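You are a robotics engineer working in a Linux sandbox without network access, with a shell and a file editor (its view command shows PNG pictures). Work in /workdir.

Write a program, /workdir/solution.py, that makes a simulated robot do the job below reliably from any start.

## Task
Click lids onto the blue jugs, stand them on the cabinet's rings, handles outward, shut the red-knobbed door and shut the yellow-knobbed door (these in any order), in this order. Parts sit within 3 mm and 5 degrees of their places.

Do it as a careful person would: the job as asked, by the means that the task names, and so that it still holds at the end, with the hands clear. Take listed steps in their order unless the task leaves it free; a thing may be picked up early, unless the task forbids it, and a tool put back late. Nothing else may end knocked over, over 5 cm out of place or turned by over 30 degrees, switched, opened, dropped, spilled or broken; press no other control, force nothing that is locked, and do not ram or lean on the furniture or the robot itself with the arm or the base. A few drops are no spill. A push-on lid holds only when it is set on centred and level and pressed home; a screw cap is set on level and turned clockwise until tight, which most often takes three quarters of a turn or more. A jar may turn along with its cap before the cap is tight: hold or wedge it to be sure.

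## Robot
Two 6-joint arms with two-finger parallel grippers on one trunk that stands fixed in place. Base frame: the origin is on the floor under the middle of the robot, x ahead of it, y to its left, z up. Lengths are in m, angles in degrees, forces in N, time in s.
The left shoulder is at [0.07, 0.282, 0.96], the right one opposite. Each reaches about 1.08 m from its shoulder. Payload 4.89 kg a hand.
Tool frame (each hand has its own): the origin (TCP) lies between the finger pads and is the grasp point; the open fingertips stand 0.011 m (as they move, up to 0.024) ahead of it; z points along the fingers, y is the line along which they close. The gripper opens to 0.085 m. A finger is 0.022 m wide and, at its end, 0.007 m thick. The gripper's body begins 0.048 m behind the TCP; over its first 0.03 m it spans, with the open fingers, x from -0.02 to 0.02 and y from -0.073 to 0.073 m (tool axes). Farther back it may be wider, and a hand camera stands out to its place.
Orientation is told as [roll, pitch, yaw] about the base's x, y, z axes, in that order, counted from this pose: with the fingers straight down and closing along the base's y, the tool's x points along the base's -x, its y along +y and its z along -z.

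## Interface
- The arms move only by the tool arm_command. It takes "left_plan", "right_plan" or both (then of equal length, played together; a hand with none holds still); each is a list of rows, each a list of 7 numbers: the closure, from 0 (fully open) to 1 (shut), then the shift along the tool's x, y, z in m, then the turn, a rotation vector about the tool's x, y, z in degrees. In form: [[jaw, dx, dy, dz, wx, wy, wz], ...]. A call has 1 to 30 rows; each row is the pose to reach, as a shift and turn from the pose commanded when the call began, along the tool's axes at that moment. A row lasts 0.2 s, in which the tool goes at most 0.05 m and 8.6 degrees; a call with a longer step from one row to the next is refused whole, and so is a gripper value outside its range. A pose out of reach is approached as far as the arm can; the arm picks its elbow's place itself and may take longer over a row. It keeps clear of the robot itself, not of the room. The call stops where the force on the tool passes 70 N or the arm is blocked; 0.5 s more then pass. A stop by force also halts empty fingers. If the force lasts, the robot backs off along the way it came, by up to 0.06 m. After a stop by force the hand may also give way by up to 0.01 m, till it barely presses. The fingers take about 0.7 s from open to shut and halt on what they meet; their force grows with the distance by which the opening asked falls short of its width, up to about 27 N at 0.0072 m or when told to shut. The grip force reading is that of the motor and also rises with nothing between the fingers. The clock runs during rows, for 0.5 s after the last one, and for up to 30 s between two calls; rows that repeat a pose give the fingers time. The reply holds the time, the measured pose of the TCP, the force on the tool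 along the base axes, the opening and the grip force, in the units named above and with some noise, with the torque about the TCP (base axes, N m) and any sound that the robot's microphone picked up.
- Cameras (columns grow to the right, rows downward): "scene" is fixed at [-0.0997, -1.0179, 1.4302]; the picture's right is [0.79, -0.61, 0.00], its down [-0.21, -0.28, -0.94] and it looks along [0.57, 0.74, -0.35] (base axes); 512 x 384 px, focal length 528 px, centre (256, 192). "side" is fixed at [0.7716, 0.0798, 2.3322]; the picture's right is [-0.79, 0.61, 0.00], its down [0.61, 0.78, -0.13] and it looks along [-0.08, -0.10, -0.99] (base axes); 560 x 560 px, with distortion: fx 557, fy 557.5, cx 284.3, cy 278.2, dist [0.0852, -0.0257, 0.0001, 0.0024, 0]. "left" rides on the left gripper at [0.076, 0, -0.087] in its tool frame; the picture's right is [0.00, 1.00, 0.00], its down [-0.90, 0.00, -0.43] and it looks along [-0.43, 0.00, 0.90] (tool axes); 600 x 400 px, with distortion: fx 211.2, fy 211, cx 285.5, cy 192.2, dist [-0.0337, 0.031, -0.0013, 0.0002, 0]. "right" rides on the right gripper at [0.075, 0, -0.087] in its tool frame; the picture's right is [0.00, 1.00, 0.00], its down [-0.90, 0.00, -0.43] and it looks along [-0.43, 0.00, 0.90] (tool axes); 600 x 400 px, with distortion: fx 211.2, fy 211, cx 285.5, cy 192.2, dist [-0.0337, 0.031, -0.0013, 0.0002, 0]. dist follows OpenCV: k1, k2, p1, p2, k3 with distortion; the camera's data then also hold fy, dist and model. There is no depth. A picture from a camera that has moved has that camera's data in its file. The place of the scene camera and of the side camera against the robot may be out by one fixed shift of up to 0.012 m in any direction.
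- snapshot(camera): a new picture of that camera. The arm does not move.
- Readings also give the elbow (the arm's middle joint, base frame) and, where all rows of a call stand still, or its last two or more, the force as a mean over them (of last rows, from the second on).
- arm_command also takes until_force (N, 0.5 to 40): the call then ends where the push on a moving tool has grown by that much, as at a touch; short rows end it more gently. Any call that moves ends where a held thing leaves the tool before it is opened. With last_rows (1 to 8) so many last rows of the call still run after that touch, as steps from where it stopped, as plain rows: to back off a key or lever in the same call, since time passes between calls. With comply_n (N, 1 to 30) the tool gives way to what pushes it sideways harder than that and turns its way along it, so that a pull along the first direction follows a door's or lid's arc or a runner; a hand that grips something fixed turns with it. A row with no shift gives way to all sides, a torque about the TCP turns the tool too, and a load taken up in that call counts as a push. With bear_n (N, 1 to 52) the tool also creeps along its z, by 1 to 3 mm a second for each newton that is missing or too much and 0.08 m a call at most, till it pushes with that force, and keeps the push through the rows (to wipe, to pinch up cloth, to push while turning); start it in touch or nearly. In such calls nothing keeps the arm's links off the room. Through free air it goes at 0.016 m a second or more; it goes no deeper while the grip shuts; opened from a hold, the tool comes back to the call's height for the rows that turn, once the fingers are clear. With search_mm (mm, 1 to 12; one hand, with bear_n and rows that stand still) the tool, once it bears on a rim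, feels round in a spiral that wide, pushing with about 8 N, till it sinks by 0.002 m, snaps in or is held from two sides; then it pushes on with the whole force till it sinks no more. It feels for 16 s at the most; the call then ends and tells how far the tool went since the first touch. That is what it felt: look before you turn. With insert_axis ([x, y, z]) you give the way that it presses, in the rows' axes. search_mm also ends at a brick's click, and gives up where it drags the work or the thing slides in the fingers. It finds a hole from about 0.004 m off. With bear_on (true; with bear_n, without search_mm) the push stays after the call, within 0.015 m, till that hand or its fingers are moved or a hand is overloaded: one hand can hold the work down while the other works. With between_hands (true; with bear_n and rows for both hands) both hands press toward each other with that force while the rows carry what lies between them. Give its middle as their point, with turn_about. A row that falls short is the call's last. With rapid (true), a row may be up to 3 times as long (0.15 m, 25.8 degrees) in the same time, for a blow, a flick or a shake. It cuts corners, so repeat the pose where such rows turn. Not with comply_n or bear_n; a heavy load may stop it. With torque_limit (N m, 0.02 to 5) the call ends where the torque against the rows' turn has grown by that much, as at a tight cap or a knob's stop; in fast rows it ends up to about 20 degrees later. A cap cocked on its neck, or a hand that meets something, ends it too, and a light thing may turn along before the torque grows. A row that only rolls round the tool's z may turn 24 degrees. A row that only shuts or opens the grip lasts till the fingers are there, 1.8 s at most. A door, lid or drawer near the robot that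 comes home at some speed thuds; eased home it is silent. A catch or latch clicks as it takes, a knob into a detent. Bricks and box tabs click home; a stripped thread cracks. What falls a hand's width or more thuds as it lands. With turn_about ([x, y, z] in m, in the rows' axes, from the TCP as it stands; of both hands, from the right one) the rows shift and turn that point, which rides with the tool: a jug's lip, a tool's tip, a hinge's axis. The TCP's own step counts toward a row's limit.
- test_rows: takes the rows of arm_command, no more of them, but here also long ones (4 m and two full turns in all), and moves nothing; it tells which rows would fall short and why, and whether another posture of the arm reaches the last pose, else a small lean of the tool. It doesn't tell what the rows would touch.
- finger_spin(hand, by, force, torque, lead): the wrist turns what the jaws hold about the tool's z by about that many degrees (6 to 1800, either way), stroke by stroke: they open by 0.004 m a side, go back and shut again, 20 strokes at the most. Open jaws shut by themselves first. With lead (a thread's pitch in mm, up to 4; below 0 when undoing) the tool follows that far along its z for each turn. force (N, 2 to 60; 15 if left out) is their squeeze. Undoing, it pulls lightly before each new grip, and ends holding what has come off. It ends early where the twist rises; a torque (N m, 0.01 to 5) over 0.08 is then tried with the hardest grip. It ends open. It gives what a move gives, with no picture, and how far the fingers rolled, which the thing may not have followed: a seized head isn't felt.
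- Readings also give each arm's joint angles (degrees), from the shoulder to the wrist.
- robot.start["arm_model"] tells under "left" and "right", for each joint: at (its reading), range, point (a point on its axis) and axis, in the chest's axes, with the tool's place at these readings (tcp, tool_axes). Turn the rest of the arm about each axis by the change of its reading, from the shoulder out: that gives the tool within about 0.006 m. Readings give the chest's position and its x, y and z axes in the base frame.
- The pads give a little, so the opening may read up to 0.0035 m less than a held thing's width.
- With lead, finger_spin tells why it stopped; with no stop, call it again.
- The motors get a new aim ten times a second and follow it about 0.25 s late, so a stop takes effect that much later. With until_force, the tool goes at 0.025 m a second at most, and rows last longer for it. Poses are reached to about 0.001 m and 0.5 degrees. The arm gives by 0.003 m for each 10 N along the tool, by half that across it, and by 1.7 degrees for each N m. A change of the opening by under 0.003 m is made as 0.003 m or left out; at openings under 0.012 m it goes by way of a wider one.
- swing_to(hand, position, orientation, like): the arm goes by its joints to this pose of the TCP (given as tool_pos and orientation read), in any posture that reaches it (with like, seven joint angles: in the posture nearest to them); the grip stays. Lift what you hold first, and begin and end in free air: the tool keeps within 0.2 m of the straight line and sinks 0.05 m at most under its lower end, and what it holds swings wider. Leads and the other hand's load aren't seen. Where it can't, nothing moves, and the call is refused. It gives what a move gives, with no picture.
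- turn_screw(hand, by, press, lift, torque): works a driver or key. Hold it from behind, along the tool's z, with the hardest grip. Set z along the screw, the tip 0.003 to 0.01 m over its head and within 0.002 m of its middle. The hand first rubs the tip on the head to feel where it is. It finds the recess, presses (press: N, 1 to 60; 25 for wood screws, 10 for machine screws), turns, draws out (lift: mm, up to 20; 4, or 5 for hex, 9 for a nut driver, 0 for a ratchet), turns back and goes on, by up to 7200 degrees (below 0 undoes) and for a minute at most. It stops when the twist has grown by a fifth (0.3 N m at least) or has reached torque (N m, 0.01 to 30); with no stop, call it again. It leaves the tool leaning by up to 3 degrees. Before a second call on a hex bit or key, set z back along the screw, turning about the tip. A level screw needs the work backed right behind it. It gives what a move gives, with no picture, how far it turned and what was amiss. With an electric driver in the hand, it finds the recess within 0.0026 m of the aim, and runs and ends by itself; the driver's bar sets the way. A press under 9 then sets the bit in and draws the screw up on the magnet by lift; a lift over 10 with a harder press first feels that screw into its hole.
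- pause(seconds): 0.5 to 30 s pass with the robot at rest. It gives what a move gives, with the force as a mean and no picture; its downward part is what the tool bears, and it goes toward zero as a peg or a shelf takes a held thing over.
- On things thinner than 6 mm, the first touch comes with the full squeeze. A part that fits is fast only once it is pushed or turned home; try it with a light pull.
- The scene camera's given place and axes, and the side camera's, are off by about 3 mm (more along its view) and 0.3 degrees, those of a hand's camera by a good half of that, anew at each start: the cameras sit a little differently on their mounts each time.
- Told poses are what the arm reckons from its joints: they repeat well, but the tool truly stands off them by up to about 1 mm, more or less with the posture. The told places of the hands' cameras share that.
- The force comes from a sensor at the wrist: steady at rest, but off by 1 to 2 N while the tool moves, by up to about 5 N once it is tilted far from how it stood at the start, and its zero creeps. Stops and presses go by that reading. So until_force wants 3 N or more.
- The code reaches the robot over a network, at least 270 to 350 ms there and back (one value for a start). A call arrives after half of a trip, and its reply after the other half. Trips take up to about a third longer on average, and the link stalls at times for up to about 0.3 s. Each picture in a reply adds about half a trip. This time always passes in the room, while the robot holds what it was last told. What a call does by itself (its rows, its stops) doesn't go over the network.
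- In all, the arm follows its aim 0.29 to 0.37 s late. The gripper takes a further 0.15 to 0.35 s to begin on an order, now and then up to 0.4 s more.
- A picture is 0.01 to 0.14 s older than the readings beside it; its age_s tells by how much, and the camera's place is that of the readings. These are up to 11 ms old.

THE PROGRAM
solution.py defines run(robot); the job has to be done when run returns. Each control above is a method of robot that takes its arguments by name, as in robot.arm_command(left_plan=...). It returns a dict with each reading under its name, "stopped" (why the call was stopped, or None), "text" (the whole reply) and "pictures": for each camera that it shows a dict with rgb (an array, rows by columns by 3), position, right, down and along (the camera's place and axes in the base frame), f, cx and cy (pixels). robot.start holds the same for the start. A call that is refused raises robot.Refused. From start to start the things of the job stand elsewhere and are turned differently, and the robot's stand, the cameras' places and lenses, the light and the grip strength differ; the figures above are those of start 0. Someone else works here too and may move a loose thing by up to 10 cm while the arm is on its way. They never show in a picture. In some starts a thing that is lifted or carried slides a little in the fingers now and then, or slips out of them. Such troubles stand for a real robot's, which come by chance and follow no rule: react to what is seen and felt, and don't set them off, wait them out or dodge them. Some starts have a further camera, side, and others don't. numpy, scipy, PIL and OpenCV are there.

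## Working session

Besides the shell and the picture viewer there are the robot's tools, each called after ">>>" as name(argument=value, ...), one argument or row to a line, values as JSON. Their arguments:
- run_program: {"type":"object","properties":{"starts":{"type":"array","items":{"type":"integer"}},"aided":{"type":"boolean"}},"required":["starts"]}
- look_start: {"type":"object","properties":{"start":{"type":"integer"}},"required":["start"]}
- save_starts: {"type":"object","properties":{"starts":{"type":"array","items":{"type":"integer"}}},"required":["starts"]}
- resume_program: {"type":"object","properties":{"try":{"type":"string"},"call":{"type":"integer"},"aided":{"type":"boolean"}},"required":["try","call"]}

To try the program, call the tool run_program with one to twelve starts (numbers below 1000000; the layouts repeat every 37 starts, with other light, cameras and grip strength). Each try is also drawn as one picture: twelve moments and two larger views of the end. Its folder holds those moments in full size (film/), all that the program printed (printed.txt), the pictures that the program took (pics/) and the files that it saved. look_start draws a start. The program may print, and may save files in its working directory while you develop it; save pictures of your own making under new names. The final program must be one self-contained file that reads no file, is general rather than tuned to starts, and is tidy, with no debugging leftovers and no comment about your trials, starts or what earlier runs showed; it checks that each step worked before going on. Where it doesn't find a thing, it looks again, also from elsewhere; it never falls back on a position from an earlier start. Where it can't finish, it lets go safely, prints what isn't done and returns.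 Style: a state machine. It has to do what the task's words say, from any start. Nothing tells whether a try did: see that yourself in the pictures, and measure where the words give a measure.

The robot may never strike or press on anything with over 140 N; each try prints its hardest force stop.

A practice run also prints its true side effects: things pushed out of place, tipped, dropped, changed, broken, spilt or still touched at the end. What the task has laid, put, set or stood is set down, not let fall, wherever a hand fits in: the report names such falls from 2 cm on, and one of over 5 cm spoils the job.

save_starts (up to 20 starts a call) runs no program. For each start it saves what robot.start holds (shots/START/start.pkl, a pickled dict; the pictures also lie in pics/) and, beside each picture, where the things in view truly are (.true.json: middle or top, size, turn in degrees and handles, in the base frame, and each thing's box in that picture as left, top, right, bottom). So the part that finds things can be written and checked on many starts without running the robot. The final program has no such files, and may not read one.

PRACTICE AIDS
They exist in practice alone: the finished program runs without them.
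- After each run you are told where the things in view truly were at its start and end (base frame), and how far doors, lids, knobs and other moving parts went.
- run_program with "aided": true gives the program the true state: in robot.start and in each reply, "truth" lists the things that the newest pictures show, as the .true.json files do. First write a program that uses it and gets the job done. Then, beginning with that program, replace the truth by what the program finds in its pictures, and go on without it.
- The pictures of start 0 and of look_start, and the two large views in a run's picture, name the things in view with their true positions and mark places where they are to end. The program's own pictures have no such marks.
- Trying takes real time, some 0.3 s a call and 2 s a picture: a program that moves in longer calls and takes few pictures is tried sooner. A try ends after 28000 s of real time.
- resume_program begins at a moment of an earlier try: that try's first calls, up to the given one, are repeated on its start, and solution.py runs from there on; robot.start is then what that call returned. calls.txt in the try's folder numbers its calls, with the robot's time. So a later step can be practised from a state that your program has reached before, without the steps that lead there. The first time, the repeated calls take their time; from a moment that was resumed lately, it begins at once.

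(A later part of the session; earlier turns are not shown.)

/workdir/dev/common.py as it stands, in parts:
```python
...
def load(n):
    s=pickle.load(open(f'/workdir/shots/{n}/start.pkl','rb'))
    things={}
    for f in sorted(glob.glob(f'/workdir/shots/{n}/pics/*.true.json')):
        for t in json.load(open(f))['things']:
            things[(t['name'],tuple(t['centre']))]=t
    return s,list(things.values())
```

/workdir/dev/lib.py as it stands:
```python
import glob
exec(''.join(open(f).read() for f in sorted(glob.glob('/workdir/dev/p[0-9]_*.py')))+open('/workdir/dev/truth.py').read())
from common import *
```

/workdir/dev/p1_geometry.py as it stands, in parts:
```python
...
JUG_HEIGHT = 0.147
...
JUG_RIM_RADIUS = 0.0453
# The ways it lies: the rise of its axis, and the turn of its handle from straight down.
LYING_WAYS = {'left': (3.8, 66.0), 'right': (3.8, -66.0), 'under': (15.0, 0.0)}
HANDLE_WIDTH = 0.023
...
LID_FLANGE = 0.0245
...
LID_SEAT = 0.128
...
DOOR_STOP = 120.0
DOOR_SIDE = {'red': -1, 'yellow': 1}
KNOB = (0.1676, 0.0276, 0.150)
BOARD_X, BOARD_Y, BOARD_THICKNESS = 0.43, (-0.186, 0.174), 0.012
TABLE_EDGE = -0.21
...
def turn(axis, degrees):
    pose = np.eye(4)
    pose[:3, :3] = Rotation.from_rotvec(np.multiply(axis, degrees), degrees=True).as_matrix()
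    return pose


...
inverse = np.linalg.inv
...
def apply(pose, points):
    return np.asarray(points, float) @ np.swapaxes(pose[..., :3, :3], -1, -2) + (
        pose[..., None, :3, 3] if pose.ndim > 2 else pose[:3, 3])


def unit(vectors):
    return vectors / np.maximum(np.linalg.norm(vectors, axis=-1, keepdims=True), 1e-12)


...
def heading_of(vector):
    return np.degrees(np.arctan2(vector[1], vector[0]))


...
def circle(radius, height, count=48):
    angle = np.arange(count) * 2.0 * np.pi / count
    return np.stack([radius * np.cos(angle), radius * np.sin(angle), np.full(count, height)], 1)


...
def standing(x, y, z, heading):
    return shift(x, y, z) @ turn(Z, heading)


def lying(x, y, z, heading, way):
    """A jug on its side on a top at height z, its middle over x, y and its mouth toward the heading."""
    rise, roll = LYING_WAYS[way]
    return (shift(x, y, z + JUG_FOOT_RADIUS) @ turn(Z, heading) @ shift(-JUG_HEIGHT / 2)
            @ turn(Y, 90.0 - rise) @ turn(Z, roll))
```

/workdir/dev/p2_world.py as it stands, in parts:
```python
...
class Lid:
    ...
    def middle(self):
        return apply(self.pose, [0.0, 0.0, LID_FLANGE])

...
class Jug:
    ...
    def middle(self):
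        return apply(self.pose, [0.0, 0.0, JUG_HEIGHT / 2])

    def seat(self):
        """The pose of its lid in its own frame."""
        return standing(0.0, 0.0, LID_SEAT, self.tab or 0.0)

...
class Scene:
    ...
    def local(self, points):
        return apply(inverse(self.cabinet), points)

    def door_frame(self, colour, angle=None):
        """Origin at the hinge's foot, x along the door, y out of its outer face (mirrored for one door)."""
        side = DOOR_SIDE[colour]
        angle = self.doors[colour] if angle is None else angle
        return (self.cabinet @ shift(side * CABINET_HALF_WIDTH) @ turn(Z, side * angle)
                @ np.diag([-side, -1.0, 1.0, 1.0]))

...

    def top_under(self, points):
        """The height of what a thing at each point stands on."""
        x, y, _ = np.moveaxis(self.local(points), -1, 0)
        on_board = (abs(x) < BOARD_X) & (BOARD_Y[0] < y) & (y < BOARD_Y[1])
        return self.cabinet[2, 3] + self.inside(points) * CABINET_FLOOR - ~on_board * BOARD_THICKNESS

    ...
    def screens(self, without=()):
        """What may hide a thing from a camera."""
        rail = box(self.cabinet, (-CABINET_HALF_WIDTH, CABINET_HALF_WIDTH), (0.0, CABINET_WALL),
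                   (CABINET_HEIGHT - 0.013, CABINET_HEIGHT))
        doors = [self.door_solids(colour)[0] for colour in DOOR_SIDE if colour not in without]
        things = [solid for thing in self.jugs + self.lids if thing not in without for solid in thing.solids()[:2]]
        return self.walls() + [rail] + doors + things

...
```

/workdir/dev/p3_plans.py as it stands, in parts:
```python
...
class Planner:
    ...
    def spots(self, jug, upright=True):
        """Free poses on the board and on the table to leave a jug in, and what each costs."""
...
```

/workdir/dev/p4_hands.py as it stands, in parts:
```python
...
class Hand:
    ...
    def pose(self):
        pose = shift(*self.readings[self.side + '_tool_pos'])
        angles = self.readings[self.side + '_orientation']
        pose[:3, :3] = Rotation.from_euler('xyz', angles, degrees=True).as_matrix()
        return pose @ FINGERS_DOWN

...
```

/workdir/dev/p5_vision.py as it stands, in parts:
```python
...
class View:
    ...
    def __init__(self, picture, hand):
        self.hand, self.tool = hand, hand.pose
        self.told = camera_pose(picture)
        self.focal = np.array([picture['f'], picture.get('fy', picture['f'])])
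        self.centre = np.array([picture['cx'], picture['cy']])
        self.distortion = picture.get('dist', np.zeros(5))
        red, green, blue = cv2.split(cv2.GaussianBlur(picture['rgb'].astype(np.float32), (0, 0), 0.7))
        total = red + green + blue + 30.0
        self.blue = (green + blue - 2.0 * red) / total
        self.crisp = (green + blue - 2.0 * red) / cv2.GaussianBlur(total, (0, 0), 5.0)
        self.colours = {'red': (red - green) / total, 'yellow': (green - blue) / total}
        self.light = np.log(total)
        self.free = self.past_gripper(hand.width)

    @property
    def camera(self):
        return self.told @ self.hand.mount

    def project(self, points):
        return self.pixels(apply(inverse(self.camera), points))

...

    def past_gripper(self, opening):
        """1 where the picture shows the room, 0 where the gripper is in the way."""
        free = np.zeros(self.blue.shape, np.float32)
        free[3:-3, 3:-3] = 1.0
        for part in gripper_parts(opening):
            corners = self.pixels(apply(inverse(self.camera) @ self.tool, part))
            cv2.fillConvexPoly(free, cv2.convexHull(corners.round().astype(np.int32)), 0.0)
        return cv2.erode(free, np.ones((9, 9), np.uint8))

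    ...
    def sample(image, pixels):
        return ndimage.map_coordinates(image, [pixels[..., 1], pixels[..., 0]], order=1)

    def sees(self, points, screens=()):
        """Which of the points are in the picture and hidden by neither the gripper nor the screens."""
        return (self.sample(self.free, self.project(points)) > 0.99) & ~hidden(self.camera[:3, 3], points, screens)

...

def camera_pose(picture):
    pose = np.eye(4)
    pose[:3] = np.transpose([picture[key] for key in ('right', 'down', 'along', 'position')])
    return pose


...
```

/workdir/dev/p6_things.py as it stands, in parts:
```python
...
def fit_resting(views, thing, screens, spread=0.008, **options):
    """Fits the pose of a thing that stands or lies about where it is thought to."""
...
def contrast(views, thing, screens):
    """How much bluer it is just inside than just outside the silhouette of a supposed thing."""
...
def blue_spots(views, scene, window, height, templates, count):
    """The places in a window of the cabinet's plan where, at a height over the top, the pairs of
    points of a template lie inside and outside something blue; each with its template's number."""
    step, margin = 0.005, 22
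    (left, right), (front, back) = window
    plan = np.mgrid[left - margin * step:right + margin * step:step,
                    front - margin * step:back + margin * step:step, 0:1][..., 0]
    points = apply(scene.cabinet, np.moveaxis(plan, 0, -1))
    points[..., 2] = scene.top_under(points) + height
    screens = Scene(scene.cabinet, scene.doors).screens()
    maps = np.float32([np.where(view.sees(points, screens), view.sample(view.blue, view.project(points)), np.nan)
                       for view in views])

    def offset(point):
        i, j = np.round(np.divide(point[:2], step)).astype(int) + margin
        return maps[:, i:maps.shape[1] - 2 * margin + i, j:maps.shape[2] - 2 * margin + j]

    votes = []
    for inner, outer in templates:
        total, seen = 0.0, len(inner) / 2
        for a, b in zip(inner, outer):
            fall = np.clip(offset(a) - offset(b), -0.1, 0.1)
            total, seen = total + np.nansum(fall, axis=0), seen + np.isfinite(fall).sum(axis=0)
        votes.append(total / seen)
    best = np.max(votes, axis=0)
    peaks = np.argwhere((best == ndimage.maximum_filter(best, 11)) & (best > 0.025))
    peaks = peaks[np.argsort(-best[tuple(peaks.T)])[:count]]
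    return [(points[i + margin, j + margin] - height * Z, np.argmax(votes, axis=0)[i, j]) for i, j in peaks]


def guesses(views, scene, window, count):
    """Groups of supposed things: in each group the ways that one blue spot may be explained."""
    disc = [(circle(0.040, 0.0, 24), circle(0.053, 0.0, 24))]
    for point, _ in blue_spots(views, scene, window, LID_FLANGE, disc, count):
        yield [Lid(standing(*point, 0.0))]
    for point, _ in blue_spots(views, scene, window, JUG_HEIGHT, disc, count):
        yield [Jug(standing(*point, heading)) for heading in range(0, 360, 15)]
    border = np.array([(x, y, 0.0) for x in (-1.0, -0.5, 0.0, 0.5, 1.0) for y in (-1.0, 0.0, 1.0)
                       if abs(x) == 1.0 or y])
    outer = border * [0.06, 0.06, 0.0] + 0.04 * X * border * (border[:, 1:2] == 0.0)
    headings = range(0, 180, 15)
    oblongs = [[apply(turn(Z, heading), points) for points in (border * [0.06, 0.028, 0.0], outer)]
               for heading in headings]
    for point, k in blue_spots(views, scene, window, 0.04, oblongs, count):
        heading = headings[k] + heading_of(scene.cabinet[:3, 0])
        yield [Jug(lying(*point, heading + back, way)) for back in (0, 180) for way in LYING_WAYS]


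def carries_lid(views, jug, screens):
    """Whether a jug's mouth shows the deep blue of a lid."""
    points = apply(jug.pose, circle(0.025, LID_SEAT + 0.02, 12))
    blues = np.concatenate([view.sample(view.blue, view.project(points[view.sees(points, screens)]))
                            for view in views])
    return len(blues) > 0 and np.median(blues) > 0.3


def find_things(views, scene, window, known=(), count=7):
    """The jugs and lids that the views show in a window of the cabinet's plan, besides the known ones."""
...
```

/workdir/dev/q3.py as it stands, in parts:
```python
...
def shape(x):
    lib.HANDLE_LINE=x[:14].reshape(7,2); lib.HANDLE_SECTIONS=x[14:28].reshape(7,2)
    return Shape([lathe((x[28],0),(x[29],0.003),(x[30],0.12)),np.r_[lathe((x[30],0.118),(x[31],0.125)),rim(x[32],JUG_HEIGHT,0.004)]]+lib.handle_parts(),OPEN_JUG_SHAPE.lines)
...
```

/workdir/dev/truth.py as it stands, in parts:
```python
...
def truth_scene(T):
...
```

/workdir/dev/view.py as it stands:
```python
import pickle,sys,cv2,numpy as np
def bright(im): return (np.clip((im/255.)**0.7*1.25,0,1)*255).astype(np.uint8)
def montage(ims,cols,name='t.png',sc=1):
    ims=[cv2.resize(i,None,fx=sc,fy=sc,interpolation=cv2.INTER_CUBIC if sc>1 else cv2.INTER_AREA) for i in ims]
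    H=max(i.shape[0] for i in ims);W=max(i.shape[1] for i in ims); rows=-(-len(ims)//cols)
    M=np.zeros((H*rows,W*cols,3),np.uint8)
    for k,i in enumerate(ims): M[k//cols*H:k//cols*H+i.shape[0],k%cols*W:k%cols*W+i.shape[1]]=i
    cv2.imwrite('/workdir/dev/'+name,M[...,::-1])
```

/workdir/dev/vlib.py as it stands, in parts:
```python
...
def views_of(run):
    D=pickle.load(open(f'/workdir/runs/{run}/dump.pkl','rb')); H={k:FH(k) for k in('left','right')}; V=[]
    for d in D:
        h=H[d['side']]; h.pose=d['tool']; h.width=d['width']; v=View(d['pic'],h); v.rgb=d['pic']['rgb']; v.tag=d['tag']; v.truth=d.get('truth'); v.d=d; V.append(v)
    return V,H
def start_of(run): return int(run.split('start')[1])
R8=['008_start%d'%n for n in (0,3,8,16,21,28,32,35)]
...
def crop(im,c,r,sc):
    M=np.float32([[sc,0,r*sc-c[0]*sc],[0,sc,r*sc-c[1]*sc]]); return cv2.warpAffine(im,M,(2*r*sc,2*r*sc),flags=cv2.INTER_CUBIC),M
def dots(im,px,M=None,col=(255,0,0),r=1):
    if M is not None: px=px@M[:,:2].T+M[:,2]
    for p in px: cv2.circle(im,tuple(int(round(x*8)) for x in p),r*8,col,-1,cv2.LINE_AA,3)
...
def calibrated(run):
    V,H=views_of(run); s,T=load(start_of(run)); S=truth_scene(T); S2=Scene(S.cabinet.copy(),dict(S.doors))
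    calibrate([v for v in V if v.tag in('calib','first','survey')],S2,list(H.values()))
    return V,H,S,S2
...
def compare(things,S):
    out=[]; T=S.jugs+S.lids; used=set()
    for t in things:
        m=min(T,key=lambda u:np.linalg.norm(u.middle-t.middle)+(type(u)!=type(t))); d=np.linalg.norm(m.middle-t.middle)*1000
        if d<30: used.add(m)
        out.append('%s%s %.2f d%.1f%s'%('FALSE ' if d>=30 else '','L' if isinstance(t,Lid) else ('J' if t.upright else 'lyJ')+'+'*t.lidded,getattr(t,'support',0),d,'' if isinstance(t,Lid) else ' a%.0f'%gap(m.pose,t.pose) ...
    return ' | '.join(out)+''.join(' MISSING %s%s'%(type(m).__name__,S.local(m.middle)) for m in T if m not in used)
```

View /workdir/dev/t.png

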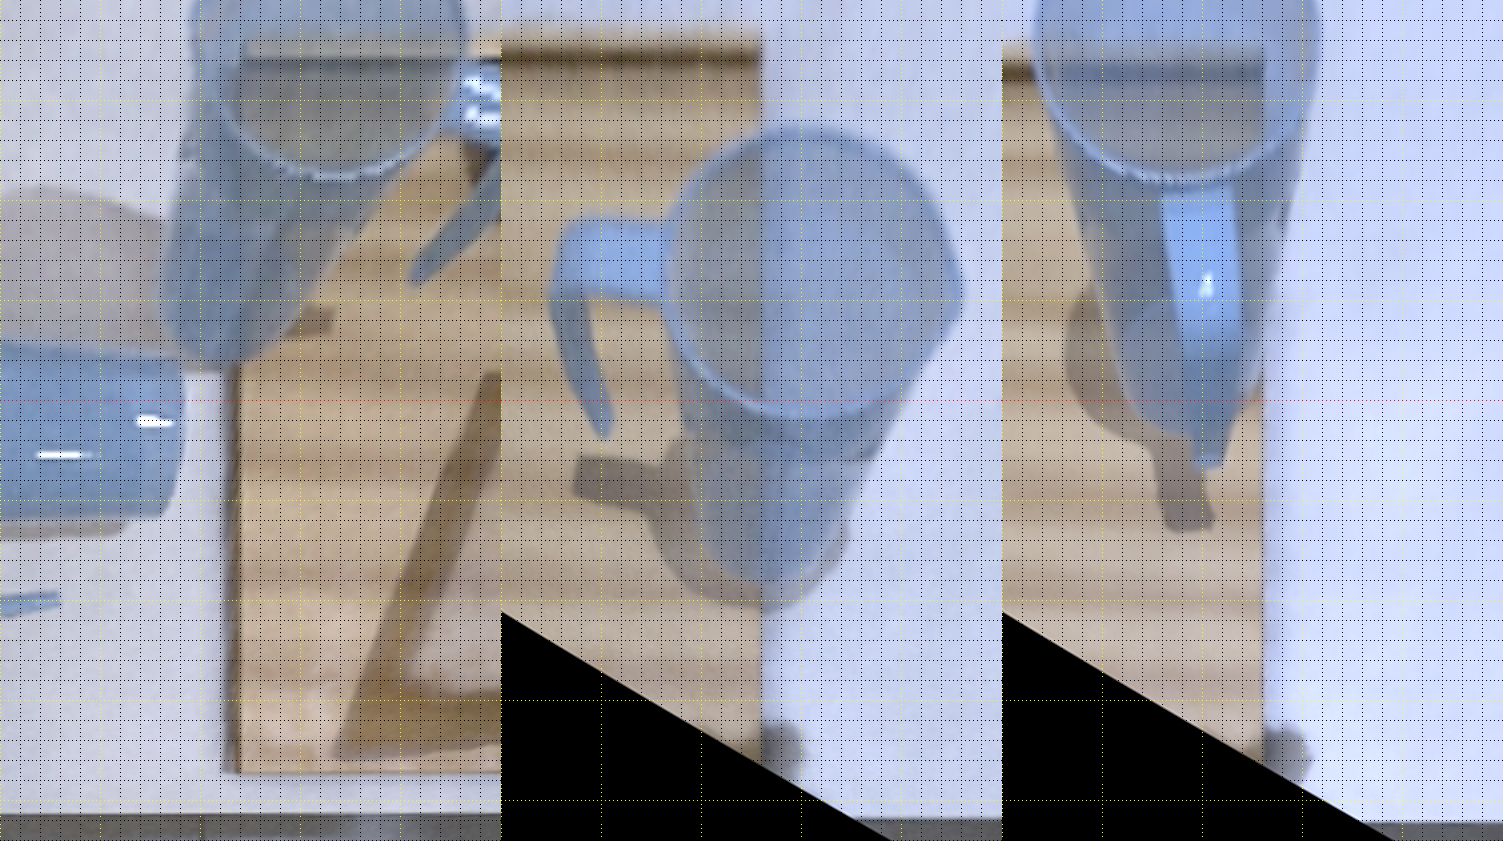

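```bash
cd /workdir/dev
python3 - <<'E'
s=open('p1_geometry.py').read()
s=s.replace('''# The ways it lies: the rise of its axis, and the turn of its handle from straight down.
LYING_WAYS = {'left': (3.8, 66.0), 'right': (3.8, -66.0), 'under': (15.0, 0.0)}''','''# The ways it lies: its middle's height, its axis' rise and its handle's turn from straight down.
LYING_WAYS = {'left': (0.0405, 3.8, 66.0), 'right': (0.0405, 3.8, -66.0), 'on handle': (0.083, 10.0, 0.0)}''')
a=s.index('    rise, roll = LYING')
s=s[:a]+'''    height, rise, roll = LYING_WAYS[way]
    return standing(x, y, z + height, heading) @ turn(Y, 90.0 - rise) @ standing(0.0, 0.0, -JUG_HEIGHT / 2, roll)
'''
open('p1_geometry.py','w').write(s)
s=open('p2_world.py').read()
s=s.replace('''    def top_under(self, points):
        """The height of what a thing at each point stands on."""
        x, y, _ = np.moveaxis(self.local(points), -1, 0)
        on_board = (abs(x) < BOARD_X) & (BOARD_Y[0] < y) & (y < BOARD_Y[1])''','''    def top_under(self, points, radius=0.0):
        """The height of what a thing with a foot of that radius stands on at each point."""
        x, y, _ = np.moveaxis(self.local(points), -1, 0)
        on_board = (abs(x) < BOARD_X + radius) & (BOARD_Y[0] - radius < y) & (y < BOARD_Y[1] + radius)''')
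open('p2_world.py','w').write(s)
s=open('p6_things.py').read()
s=s.replace("    points[..., 2] = scene.top_under(points) + height\n","    points[..., 2] += height - BOARD_THICKNESS / 3\n")
s=s.replace('''    return [(points[i + margin, j + margin] - height * Z, np.argmax(votes, axis=0)[i, j]) for i, j in peaks]''','''    spots = points[tuple(peaks.T + margin)]
    spots[:, 2] = scene.top_under(spots, 0.03)
    return zip(spots, np.argmax(votes, axis=0)[tuple(peaks.T)])''')
s=s.replace("circle(0.040, 0.0, 24), circle(0.053, 0.0, 24)","circle(0.039, 0.0, 24), circle(0.055, 0.0, 24)")
s=s.replace('''    for point, k in blue_spots(views, scene, window, 0.04, oblongs, count):
        heading = headings[k] + heading_of(scene.cabinet[:3, 0])
        yield [Jug(lying(*point, heading + back, way)) for back in (0, 180) for way in LYING_WAYS]''','''    for ways in (('left', 'right'), ('on handle',)):
        for point, k in blue_spots(views, scene, window, LYING_WAYS[ways[0]][0], oblongs, count):
            heading = headings[k] + heading_of(scene.cabinet[:3, 0])
            yield [Jug(lying(*point, heading + back, way)) for back in (0, 180) for way in ways]''')
open('p6_things.py','w').write(s)
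s=open('p5_vision.py').read()
s=s.replace('''        red, green, blue = cv2.split(cv2.GaussianBlur(picture['rgb'].astype(np.float32), (0, 0), 0.7))
''','''        self.free = self.past_gripper(picture['rgb'].shape[:2], hand.width)
        rgb = cv2.GaussianBlur(picture['rgb'].astype(np.float32), (0, 0), 0.7)
        red, green, blue = cv2.split(rgb / colour_cast(rgb[self.free > 0.0]))
''').replace('''        self.free = self.past_gripper(hand.width)
''','').replace("def past_gripper(self, opening)","def past_gripper(self, size, opening)").replace("np.zeros(self.blue.shape, np.float32)","np.zeros(size, np.float32)")
s=s.replace('''def camera_pose(''','''def colour_cast(colours):
    """The tint of the nearly grey ones among the colours."""
    tints = colours / (colours.mean(axis=1, keepdims=True) + 1.0)
    return np.median(tints[np.ptp(tints, axis=1) <= max(0.25, np.ptp(tints, axis=1).min())], axis=0) + 1e-6


def camera_pose(''')
open('p5_vision.py','w').write(s)
E
cat > q.py <<'E'
from vlib import *
def blues(v,j):
    p=apply(j.pose,circle(0.025,LID_SEAT+0.02,12)); k=v.sees(p); return np.median(v.sample(v.blue,v.project(p[k]))) if k.sum()>5 else np.nan
for run in R8:
    V,H,S,S2=calibrated(run); t=time.time()
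    th=find_things([v for v in V if v.tag in('first','calib','survey')],S2,((-0.8,0.8),(-0.2,0.22)))
    wrong=max([s for s,t_,_ in find_things.fits if min(np.linalg.norm(t_.middle-u.middle) for u in S.jugs+S.lids)>0.02]+[0])
    print(run[9:],'%.0fs'%(time.time()-t),compare(th,S),'wrong %.2f'%wrong)
    print('   open',np.array([np.nanmax([blues(v,j) for v in V if v.sees(j.middle[None],S.screens((j,)))[0]]) for j in S.jugs]),np.array([np.nanmedian([blues(v,j) for v in V if v.sees(j.middle[None],S.screens((j,)))[0]]) for j in S.jugs]))
for run in ('006_start1','006_start2','006_start13','006_start16'):
    V,H=views_of(run)
    print(np.array([blues(v,Jug(v.d['thing'][1])) for v in V if v.tag in('top','after','lidded','pre') and v.d['thing'][0]=='Jug' and v.d['thing'][2] is not None]))
E
python3 q.py
```

```text
0 8s J 0.87 d2.7 a0 | L 0.80 d1.1 | L 0.78 d0.8 | L 0.76 d1.4 | J 0.67 d1.9 a1 | lyJ 0.56 d3.5 a3 | FALSE L 0.47 d209.5 | FALSE L 0.44 d210.4 | FALSE L 0.43 d209.3 wrong 0.47
   open [0.11 0.14 0.18] [0.1  0.07 0.16]
3 9s L 0.81 d0.9 | J 0.79 d0.8 a0 | L 0.78 d0.8 | L 0.77 d1.7 | J 0.75 d2.2 a0 | J 0.54 d2.9 a0 | FALSE L 0.48 d210.0 | FALSE L 0.43 d209.5 wrong 0.48
   open [0.13 0.16 0.16] [0.11 0.14 0.16]
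8 9s J 0.86 d2.8 a1 | J 0.77 d1.8 a0 | L 0.75 d1.3 | L 0.73 d1.3 | L 0.73 d1.4 | J 0.49 d3.8 a0 | FALSE L 0.48 d208.8 | FALSE L 0.43 d208.4 wrong 0.48
   open [0.2  0.14 0.16] [0.08 0.1  0.14]
16 10s L 0.83 d0.8 | L 0.80 d1.1 | J 0.77 d2.1 a0 | L 0.77 d0.4 | lyJ 0.72 d2.7 a2 | J 0.69 d1.0 a0 | FALSE L 0.48 d210.3 | FALSE L 0.47 d209.7 | FALSE L 0.47 d152.9 wrong 0.48
   open [0.15 0.19 0.14] [0.13 0.14 0.1 ]
21 9s J 0.83 d0.9 a0 | L 0.82 d0.6 | L 0.82 d1.6 | L 0.78 d1.4 | J 0.75 d2.0 a0 | J 0.65 d0.8 a1 | FALSE L 0.49 d211.5 | FALSE L 0.45 d211.0 | FALSE L 0.44 d210.2 wrong 0.49
   open [0.11 0.15 0.11] [0.11 0.07 0.06]
28 8s J 0.88 d1.6 a0 | L 0.86 d1.9 | L 0.86 d1.3 | L 0.79 d2.3 | J 0.79 d2.3 a0 | lyJ 0.54 d3.1 a1 | FALSE L 0.49 d196.7 | FALSE L 0.47 d210.5 | FALSE L 0.45 d210.4 wrong 0.49
   open [0.24 0.22 0.13] [0.2  0.17 0.07]
32 10s L 0.84 d1.8 | L 0.76 d1.5 | L 0.74 d1.6 | J 0.67 d2.8 a1 | lyJ 0.66 d2.9 a2 | lyJ 0.64 d3.7 a2 | FALSE L 0.49 d209.5 | FALSE L 0.47 d201.0 | FALSE L 0.46 d161.8 wrong 0.49
   open [0.14 0.15 0.15] [0.14 0.13 0.13]
35 8s L 0.87 d1.7 | L 0.87 d1.6 | L 0.81 d1.4 | J 0.77 d2.1 a0 | J 0.76 d2.6 a0 | J 0.57 d1.0 a1 | FALSE L 0.43 d159.0 wrong 0.43
   open [0.18 0.15 0.12] [0.1  0.14 0.05]
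[0.42 0.4  0.38 0.38 0.4  0.33 0.43 0.22 0.39 0.18 0.37 0.36 0.2  0.41 0.41 0.44 0.43 0.21]
[0.41 0.44 0.41 0.42 0.41 0.4  0.37 0.27 0.38 0.4  0.45 0.4  0.2 ]
[0.42 0.46 0.4  0.39 0.38 0.4  0.39 0.2  0.46 0.46 0.44 0.34 0.21 0.39 0.39 0.36 0.44 0.22]
[0.03 0.35]
```

```bash
cd /workdir/dev; cat > q.py <<'E'
from vlib import *
ims=[]
TC=np.array(list(itertools.product((-0.016,0.016),(-0.006,0.006),(0.029,0.046))))
for run in R8[1:5]:
    V,H,S,S2=calibrated(run)
    for v in [v for v in V if v.tag=='calib'][:2]:
        l=min(S.lids[::2],key=lambda l:np.linalg.norm(v.camera[:3,3]-l.middle))
        f=fit_resting([v],l,[]); px=v.project(apply(f.pose,TC)); c=px.mean(0)
        im,M=crop(bright(v.rgb),c,32,6); dots(im,px,M); ims.append(im)
montage(ims,4)
E
python3 q.py
```

```text
(no output)
```

View /workdir/dev/t.png

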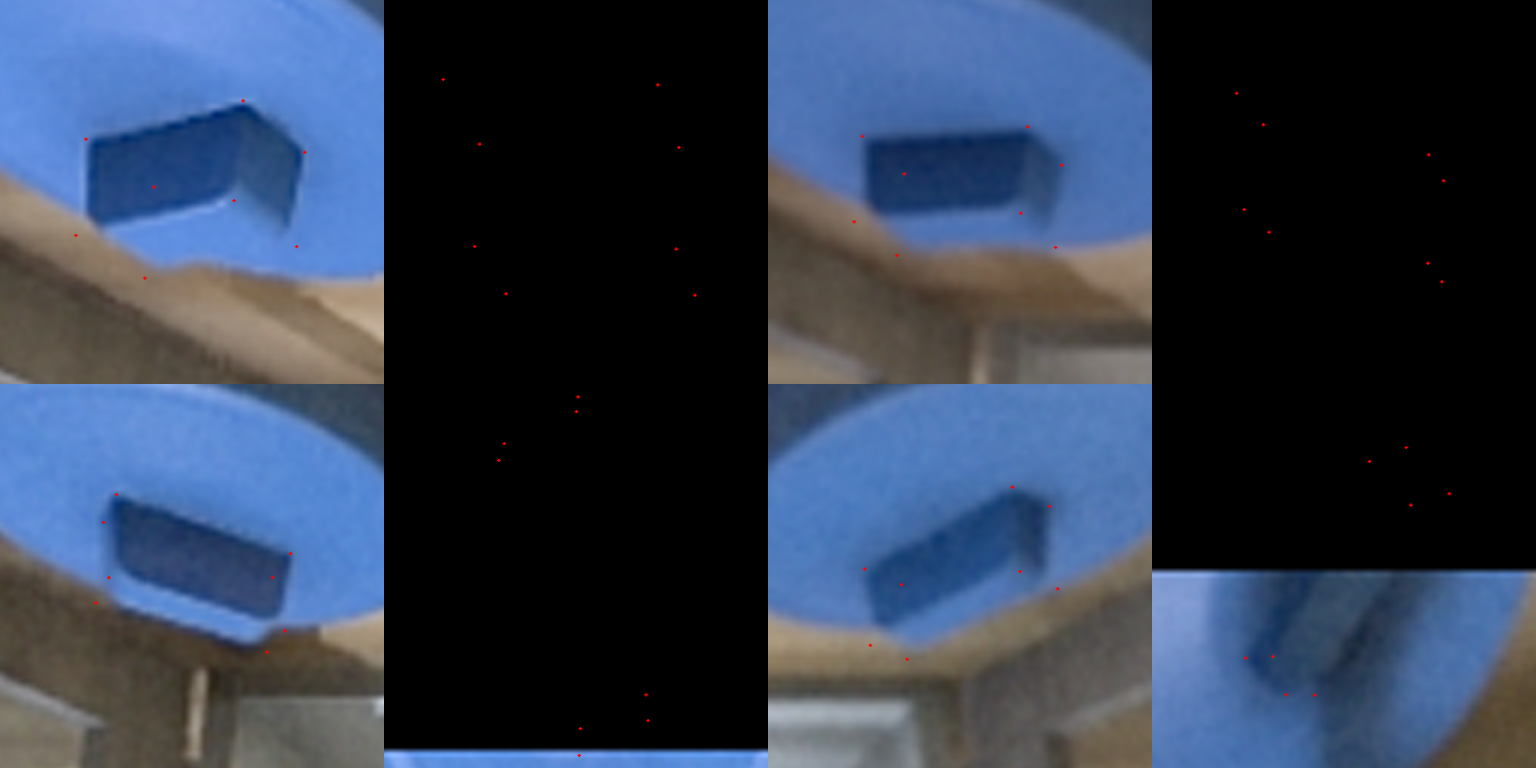

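```bash
cd /workdir/dev; python3 - <<'E'
s=open('p6_things.py').read()
a=s.index('def carries_lid')
s=s[:a]+'''def shows_lid(views, pose, screens):
    """Whether the views show the deep blue of a lid where one at that pose would be."""
    points = apply(pose, circle(0.025, LID_FLANGE, 12))
    blues = np.concatenate([np.zeros(2)] + [view.sample(view.blue, view.project(points[view.sees(points, screens)]))
                                            for view in views])
    return np.median(blues) > 0.28


def tab_turn(views, pose, screens):
    """By how much the tab of a lid is turned from the x axis of its pose."""
    turns = np.arange(-90.0, 90.0, 3.0)
    frames = np.array([pose @ turn(Z, degrees) for degrees in turns])
    merits = np.zeros(len(turns))
    for view in views:
        eye = inverse(frames) @ view.camera[:, 3]
        ends = np.array([[(-0.013, y, 0.0455), (0.013, y, 0.0455)] for y in (-0.006, 0.006)]
                        + [[(-0.015, 0.006, 0.029), (0.015, 0.006, 0.029)], [(0.016, -0.005, 0.029), (0.016, 0.005, 0.029)]])
        for (a, b), count in zip(ends, (8, 8, 9, 3)):
            facing = np.c_[np.sign(eye[:, :2]), np.ones(len(turns))][:, None]
            points = apply(frames, np.linspace(a, b, count) * facing)
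            pixels = view.project(points)
            across = 1.2 * unit(pixels[:, -1:] - pixels[:, :1])[..., ::-1] * [1.0, -1.0]
            steps = (view.sample(view.light, pixels + across) - view.sample(view.light, pixels - across))
            merits += count * np.sqrt(abs(np.mean(steps * view.sees(points, screens), axis=1)))
    tab_turn.m = merits
    return turns[ndimage.gaussian_filter1d(merits, 1.0, mode='wrap').argmax()]


def door_angle(views, scene, colour):
    """How far a door stands open, by its knob; None if the views don't show the knob."""
    angles = np.arange(-3.0, DOOR_STOP + 3.0, 0.5)
    knobs = np.array([apply(scene.door_frame(colour, angle), KNOB) for angle in angles])
    merits = np.zeros(len(angles))
    for view in views:
        tint = view.colours[colour]
        size = view.focal[0] * KNOB_RADIUS / np.linalg.norm(knobs - view.camera[:3, 3], axis=1)
        inner, outer = (view.sample(tint, view.project(knobs)[:, None]
                                    + size[:, None, None] * circle(radius, 0.0, 12)[:, :2]) for radius in (0.45, 1.9))
        merits += np.maximum(inner.mean(axis=1) - np.percentile(outer, 75, axis=1) - 0.02, 0.0) * view.sees(knobs)
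    door_angle.m = merits
    best = merits.argmax()
    near = (abs(angles - angles[best]) < 6.0) * np.maximum(merits - merits[best] / 2, 0.0)
    return float(np.clip(near @ angles / near.sum(), 0.0, DOOR_STOP)) if merits[best] > 0.08 else None


def find_things(views, scene, window, known=(), count=7):
    """The jugs and lids that the views show in a window of the cabinet's plan, besides the known ones."""
    found = Scene(scene.cabinet, scene.doors, *([t for t in known if isinstance(t, kind)] for kind in (Jug, Lid)))
    screens, fits = found.screens(), []
    for group in guesses(views, scene, window, count):
        near = sorted((view for view in views if view.sees(group[0].middle + circle(0.04, 0.0, 6), screens).mean() > 0.4),
                      key=lambda view: np.linalg.norm(view.camera[:3, 3] - group[0].middle))[:4]
        for thing in sorted(group, key=lambda guess: -contrast(near, guess, screens))[:3]:
            if isinstance(thing, Jug) and shows_lid(near, thing.pose @ thing.seat(), screens):
                thing.tab = 0.0
            result = fit_resting(near, thing, screens)
            thing.pose = result.pose
            if isinstance(thing, Jug) or shows_lid(near, thing.pose, screens):
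                fits.append((result.support * min(1.0, result.count / 80), thing, near))
    things = []
    for support, thing, near in sorted(fits, key=lambda entry: -entry[0]):
        if support > 0.4 and all(np.linalg.norm((thing.middle - other.middle)[:2]) > 0.07 for other in [*known, *things]):
            thing.support = support
            if isinstance(thing, Lid):
                thing.pose = thing.pose @ turn(Z, tab_turn(near, thing.pose, screens))
            elif thing.lidded:
                thing.tab = tab_turn(near, thing.pose @ thing.seat(), screens)
            things.append(thing)
    find_things.fits = fits
    return things
'''
open('p6_things.py','w').write(s)
s=open('p1_geometry.py').read()
s=s.replace("KNOB = (0.1676, 0.0276, 0.150)","KNOB = (0.1676, 0.0276, 0.150)\nKNOB_RADIUS = 0.012")
open('p1_geometry.py','w').write(s)
E
cat > q.py <<'E'
from vlib import *
for run in R8:
    V,H,S,S2=calibrated(run); W=[v for v in V if v.tag in('first','calib','survey')]
    out=[]
    for l in S.lids:
        sc=S.screens((l,)); near=sorted((v for v in W if v.sees(l.middle+circle(0.04,0,6),sc).mean()>0.4),key=lambda v:np.linalg.norm(v.camera[:3,3]-l.middle))[:4]
        p=fit_resting(near,l,sc).pose; out.append(tab_turn(near,p,sc))
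    o=[]
    for c in DOOR_SIDE:
        a=door_angle(W,S2,c); m=door_angle.m; o+=[a,m.max(),m[:200].max()]
    print(run,out,np.array(o,float))
for run in ('006_start1','006_start2','006_start13','006_start16','005_start2'):
    V,H=views_of(run); out=[]
    for v in V:
        if v.tag in('top','pre') and v.d['thing'][0]=='Lid':
            p=fit_resting([v],Lid(v.d['thing'][1]),[]).pose; out.append('%s%.0f'%(v.tag[0],tab_turn([v],p,[])))
        if v.tag in('top','after','lidded') and v.d['thing'][0]=='Jug' and v.d['thing'][2] is not None:
            j=Jug(*v.d['thing'][1:]); f=fit_resting([v],j,[]); out.append('J%.0f/%.2f'%(tab_turn([v],f.pose@j.seat(),[]),f.support))
    print(run,*out)
    S=truth_scene(load(start_of(run))[1]); out=[]
    for v in V:
        if v.tag.startswith('door'):
            for c in DOOR_SIDE:
                t=[t['now'] for t in v.truth if c in t['name']]; a=door_angle([v],S,c)
                if v.tag!='doorpush': out.append('%s %s %s %.2f;'%(c[0],t,None if a is None else round(a,1),door_angle.m.max()))
    print('   ',*out)
E
python3 q.py
```

```text
008_start0 [np.float64(-3.0), np.float64(3.0), np.float64(0.0)] [111.57   0.29   0.04 110.22   0.26   0.04]
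008_start3 [np.float64(0.0), np.float64(0.0), np.float64(0.0)] [111.1    0.78   0.01 110.64   0.14   0.02]
008_start8 [np.float64(0.0), np.float64(3.0), np.float64(0.0)] [111.03   0.84   0.01 110.52   0.14   0.09]
008_start16 [np.float64(6.0), np.float64(0.0), np.float64(0.0)] [111.85   0.9    0.02 111.61   0.33   0.04]
008_start21 [np.float64(0.0), np.float64(-3.0), np.float64(-6.0)] [111.5    0.7    0.03 111.35   0.31   0.01]
008_start28 [np.float64(0.0), np.float64(0.0), np.float64(3.0)] [111.04   0.42   0.02 111.73   0.35   0.  ]
008_start32 [np.float64(0.0), np.float64(0.0), np.float64(0.0)] [111.84   0.79   0.04 111.91   0.31   0.06]
008_start35 [np.float64(0.0), np.float64(0.0), np.float64(0.0)] [111.63   0.47   0.03 110.75   0.25   0.  ]
006_start1 t3 p3 J3/0.85 t6 p0 J0/0.90 t6 p0 J3/0.83 J0/0.83 J3/0.90 J3/0.92 J9/0.94 J0/0.89 J0/0.91 J3/0.93 J6/0.87 J0/0.93
    r [112.0] 110.3 0.27; y [112.0] None 0.00; r [-0.0] 0.0 0.33; y [112.0] None 0.00; r [-0.0] 0.0 0.30; y [112.0] 111.3 0.14; r [0.0] 0.0 0.28; y [-0.0] 0.0 0.18;
006_start2 t3 p3 J-3/0.86 t6 p0 J3/0.86 t3 p-3 J-3/0.63 J3/0.83 J0/0.88 J0/0.93 J-6/0.82 J0/0.84 J3/0.90
   
006_start13 t3 p3 J3/0.89 t3 p0 J-3/0.80 t3 p0 J3/0.77 J3/0.91 J0/0.92 J-3/0.92 J3/0.76 J-3/0.96 J-3/0.94 J0/0.91 J0/0.93 J0/0.94
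    r [112.0] 110.2 0.28; y [112.0] None 0.00; r [-0.0] 0.0 0.32; y [112.0] None 0.00; r [-0.0] None 0.00; y [112.0] None 0.00; r [0.0] 0.0 0.32; y [-0.0] 0.0 0.20;
006_start16 t0 p-3 J75/0.07 t0 p-72 t-3 p-84 J6/0.77
   
005_start2 t3 p3 J0/0.86 t6 p0
   
```

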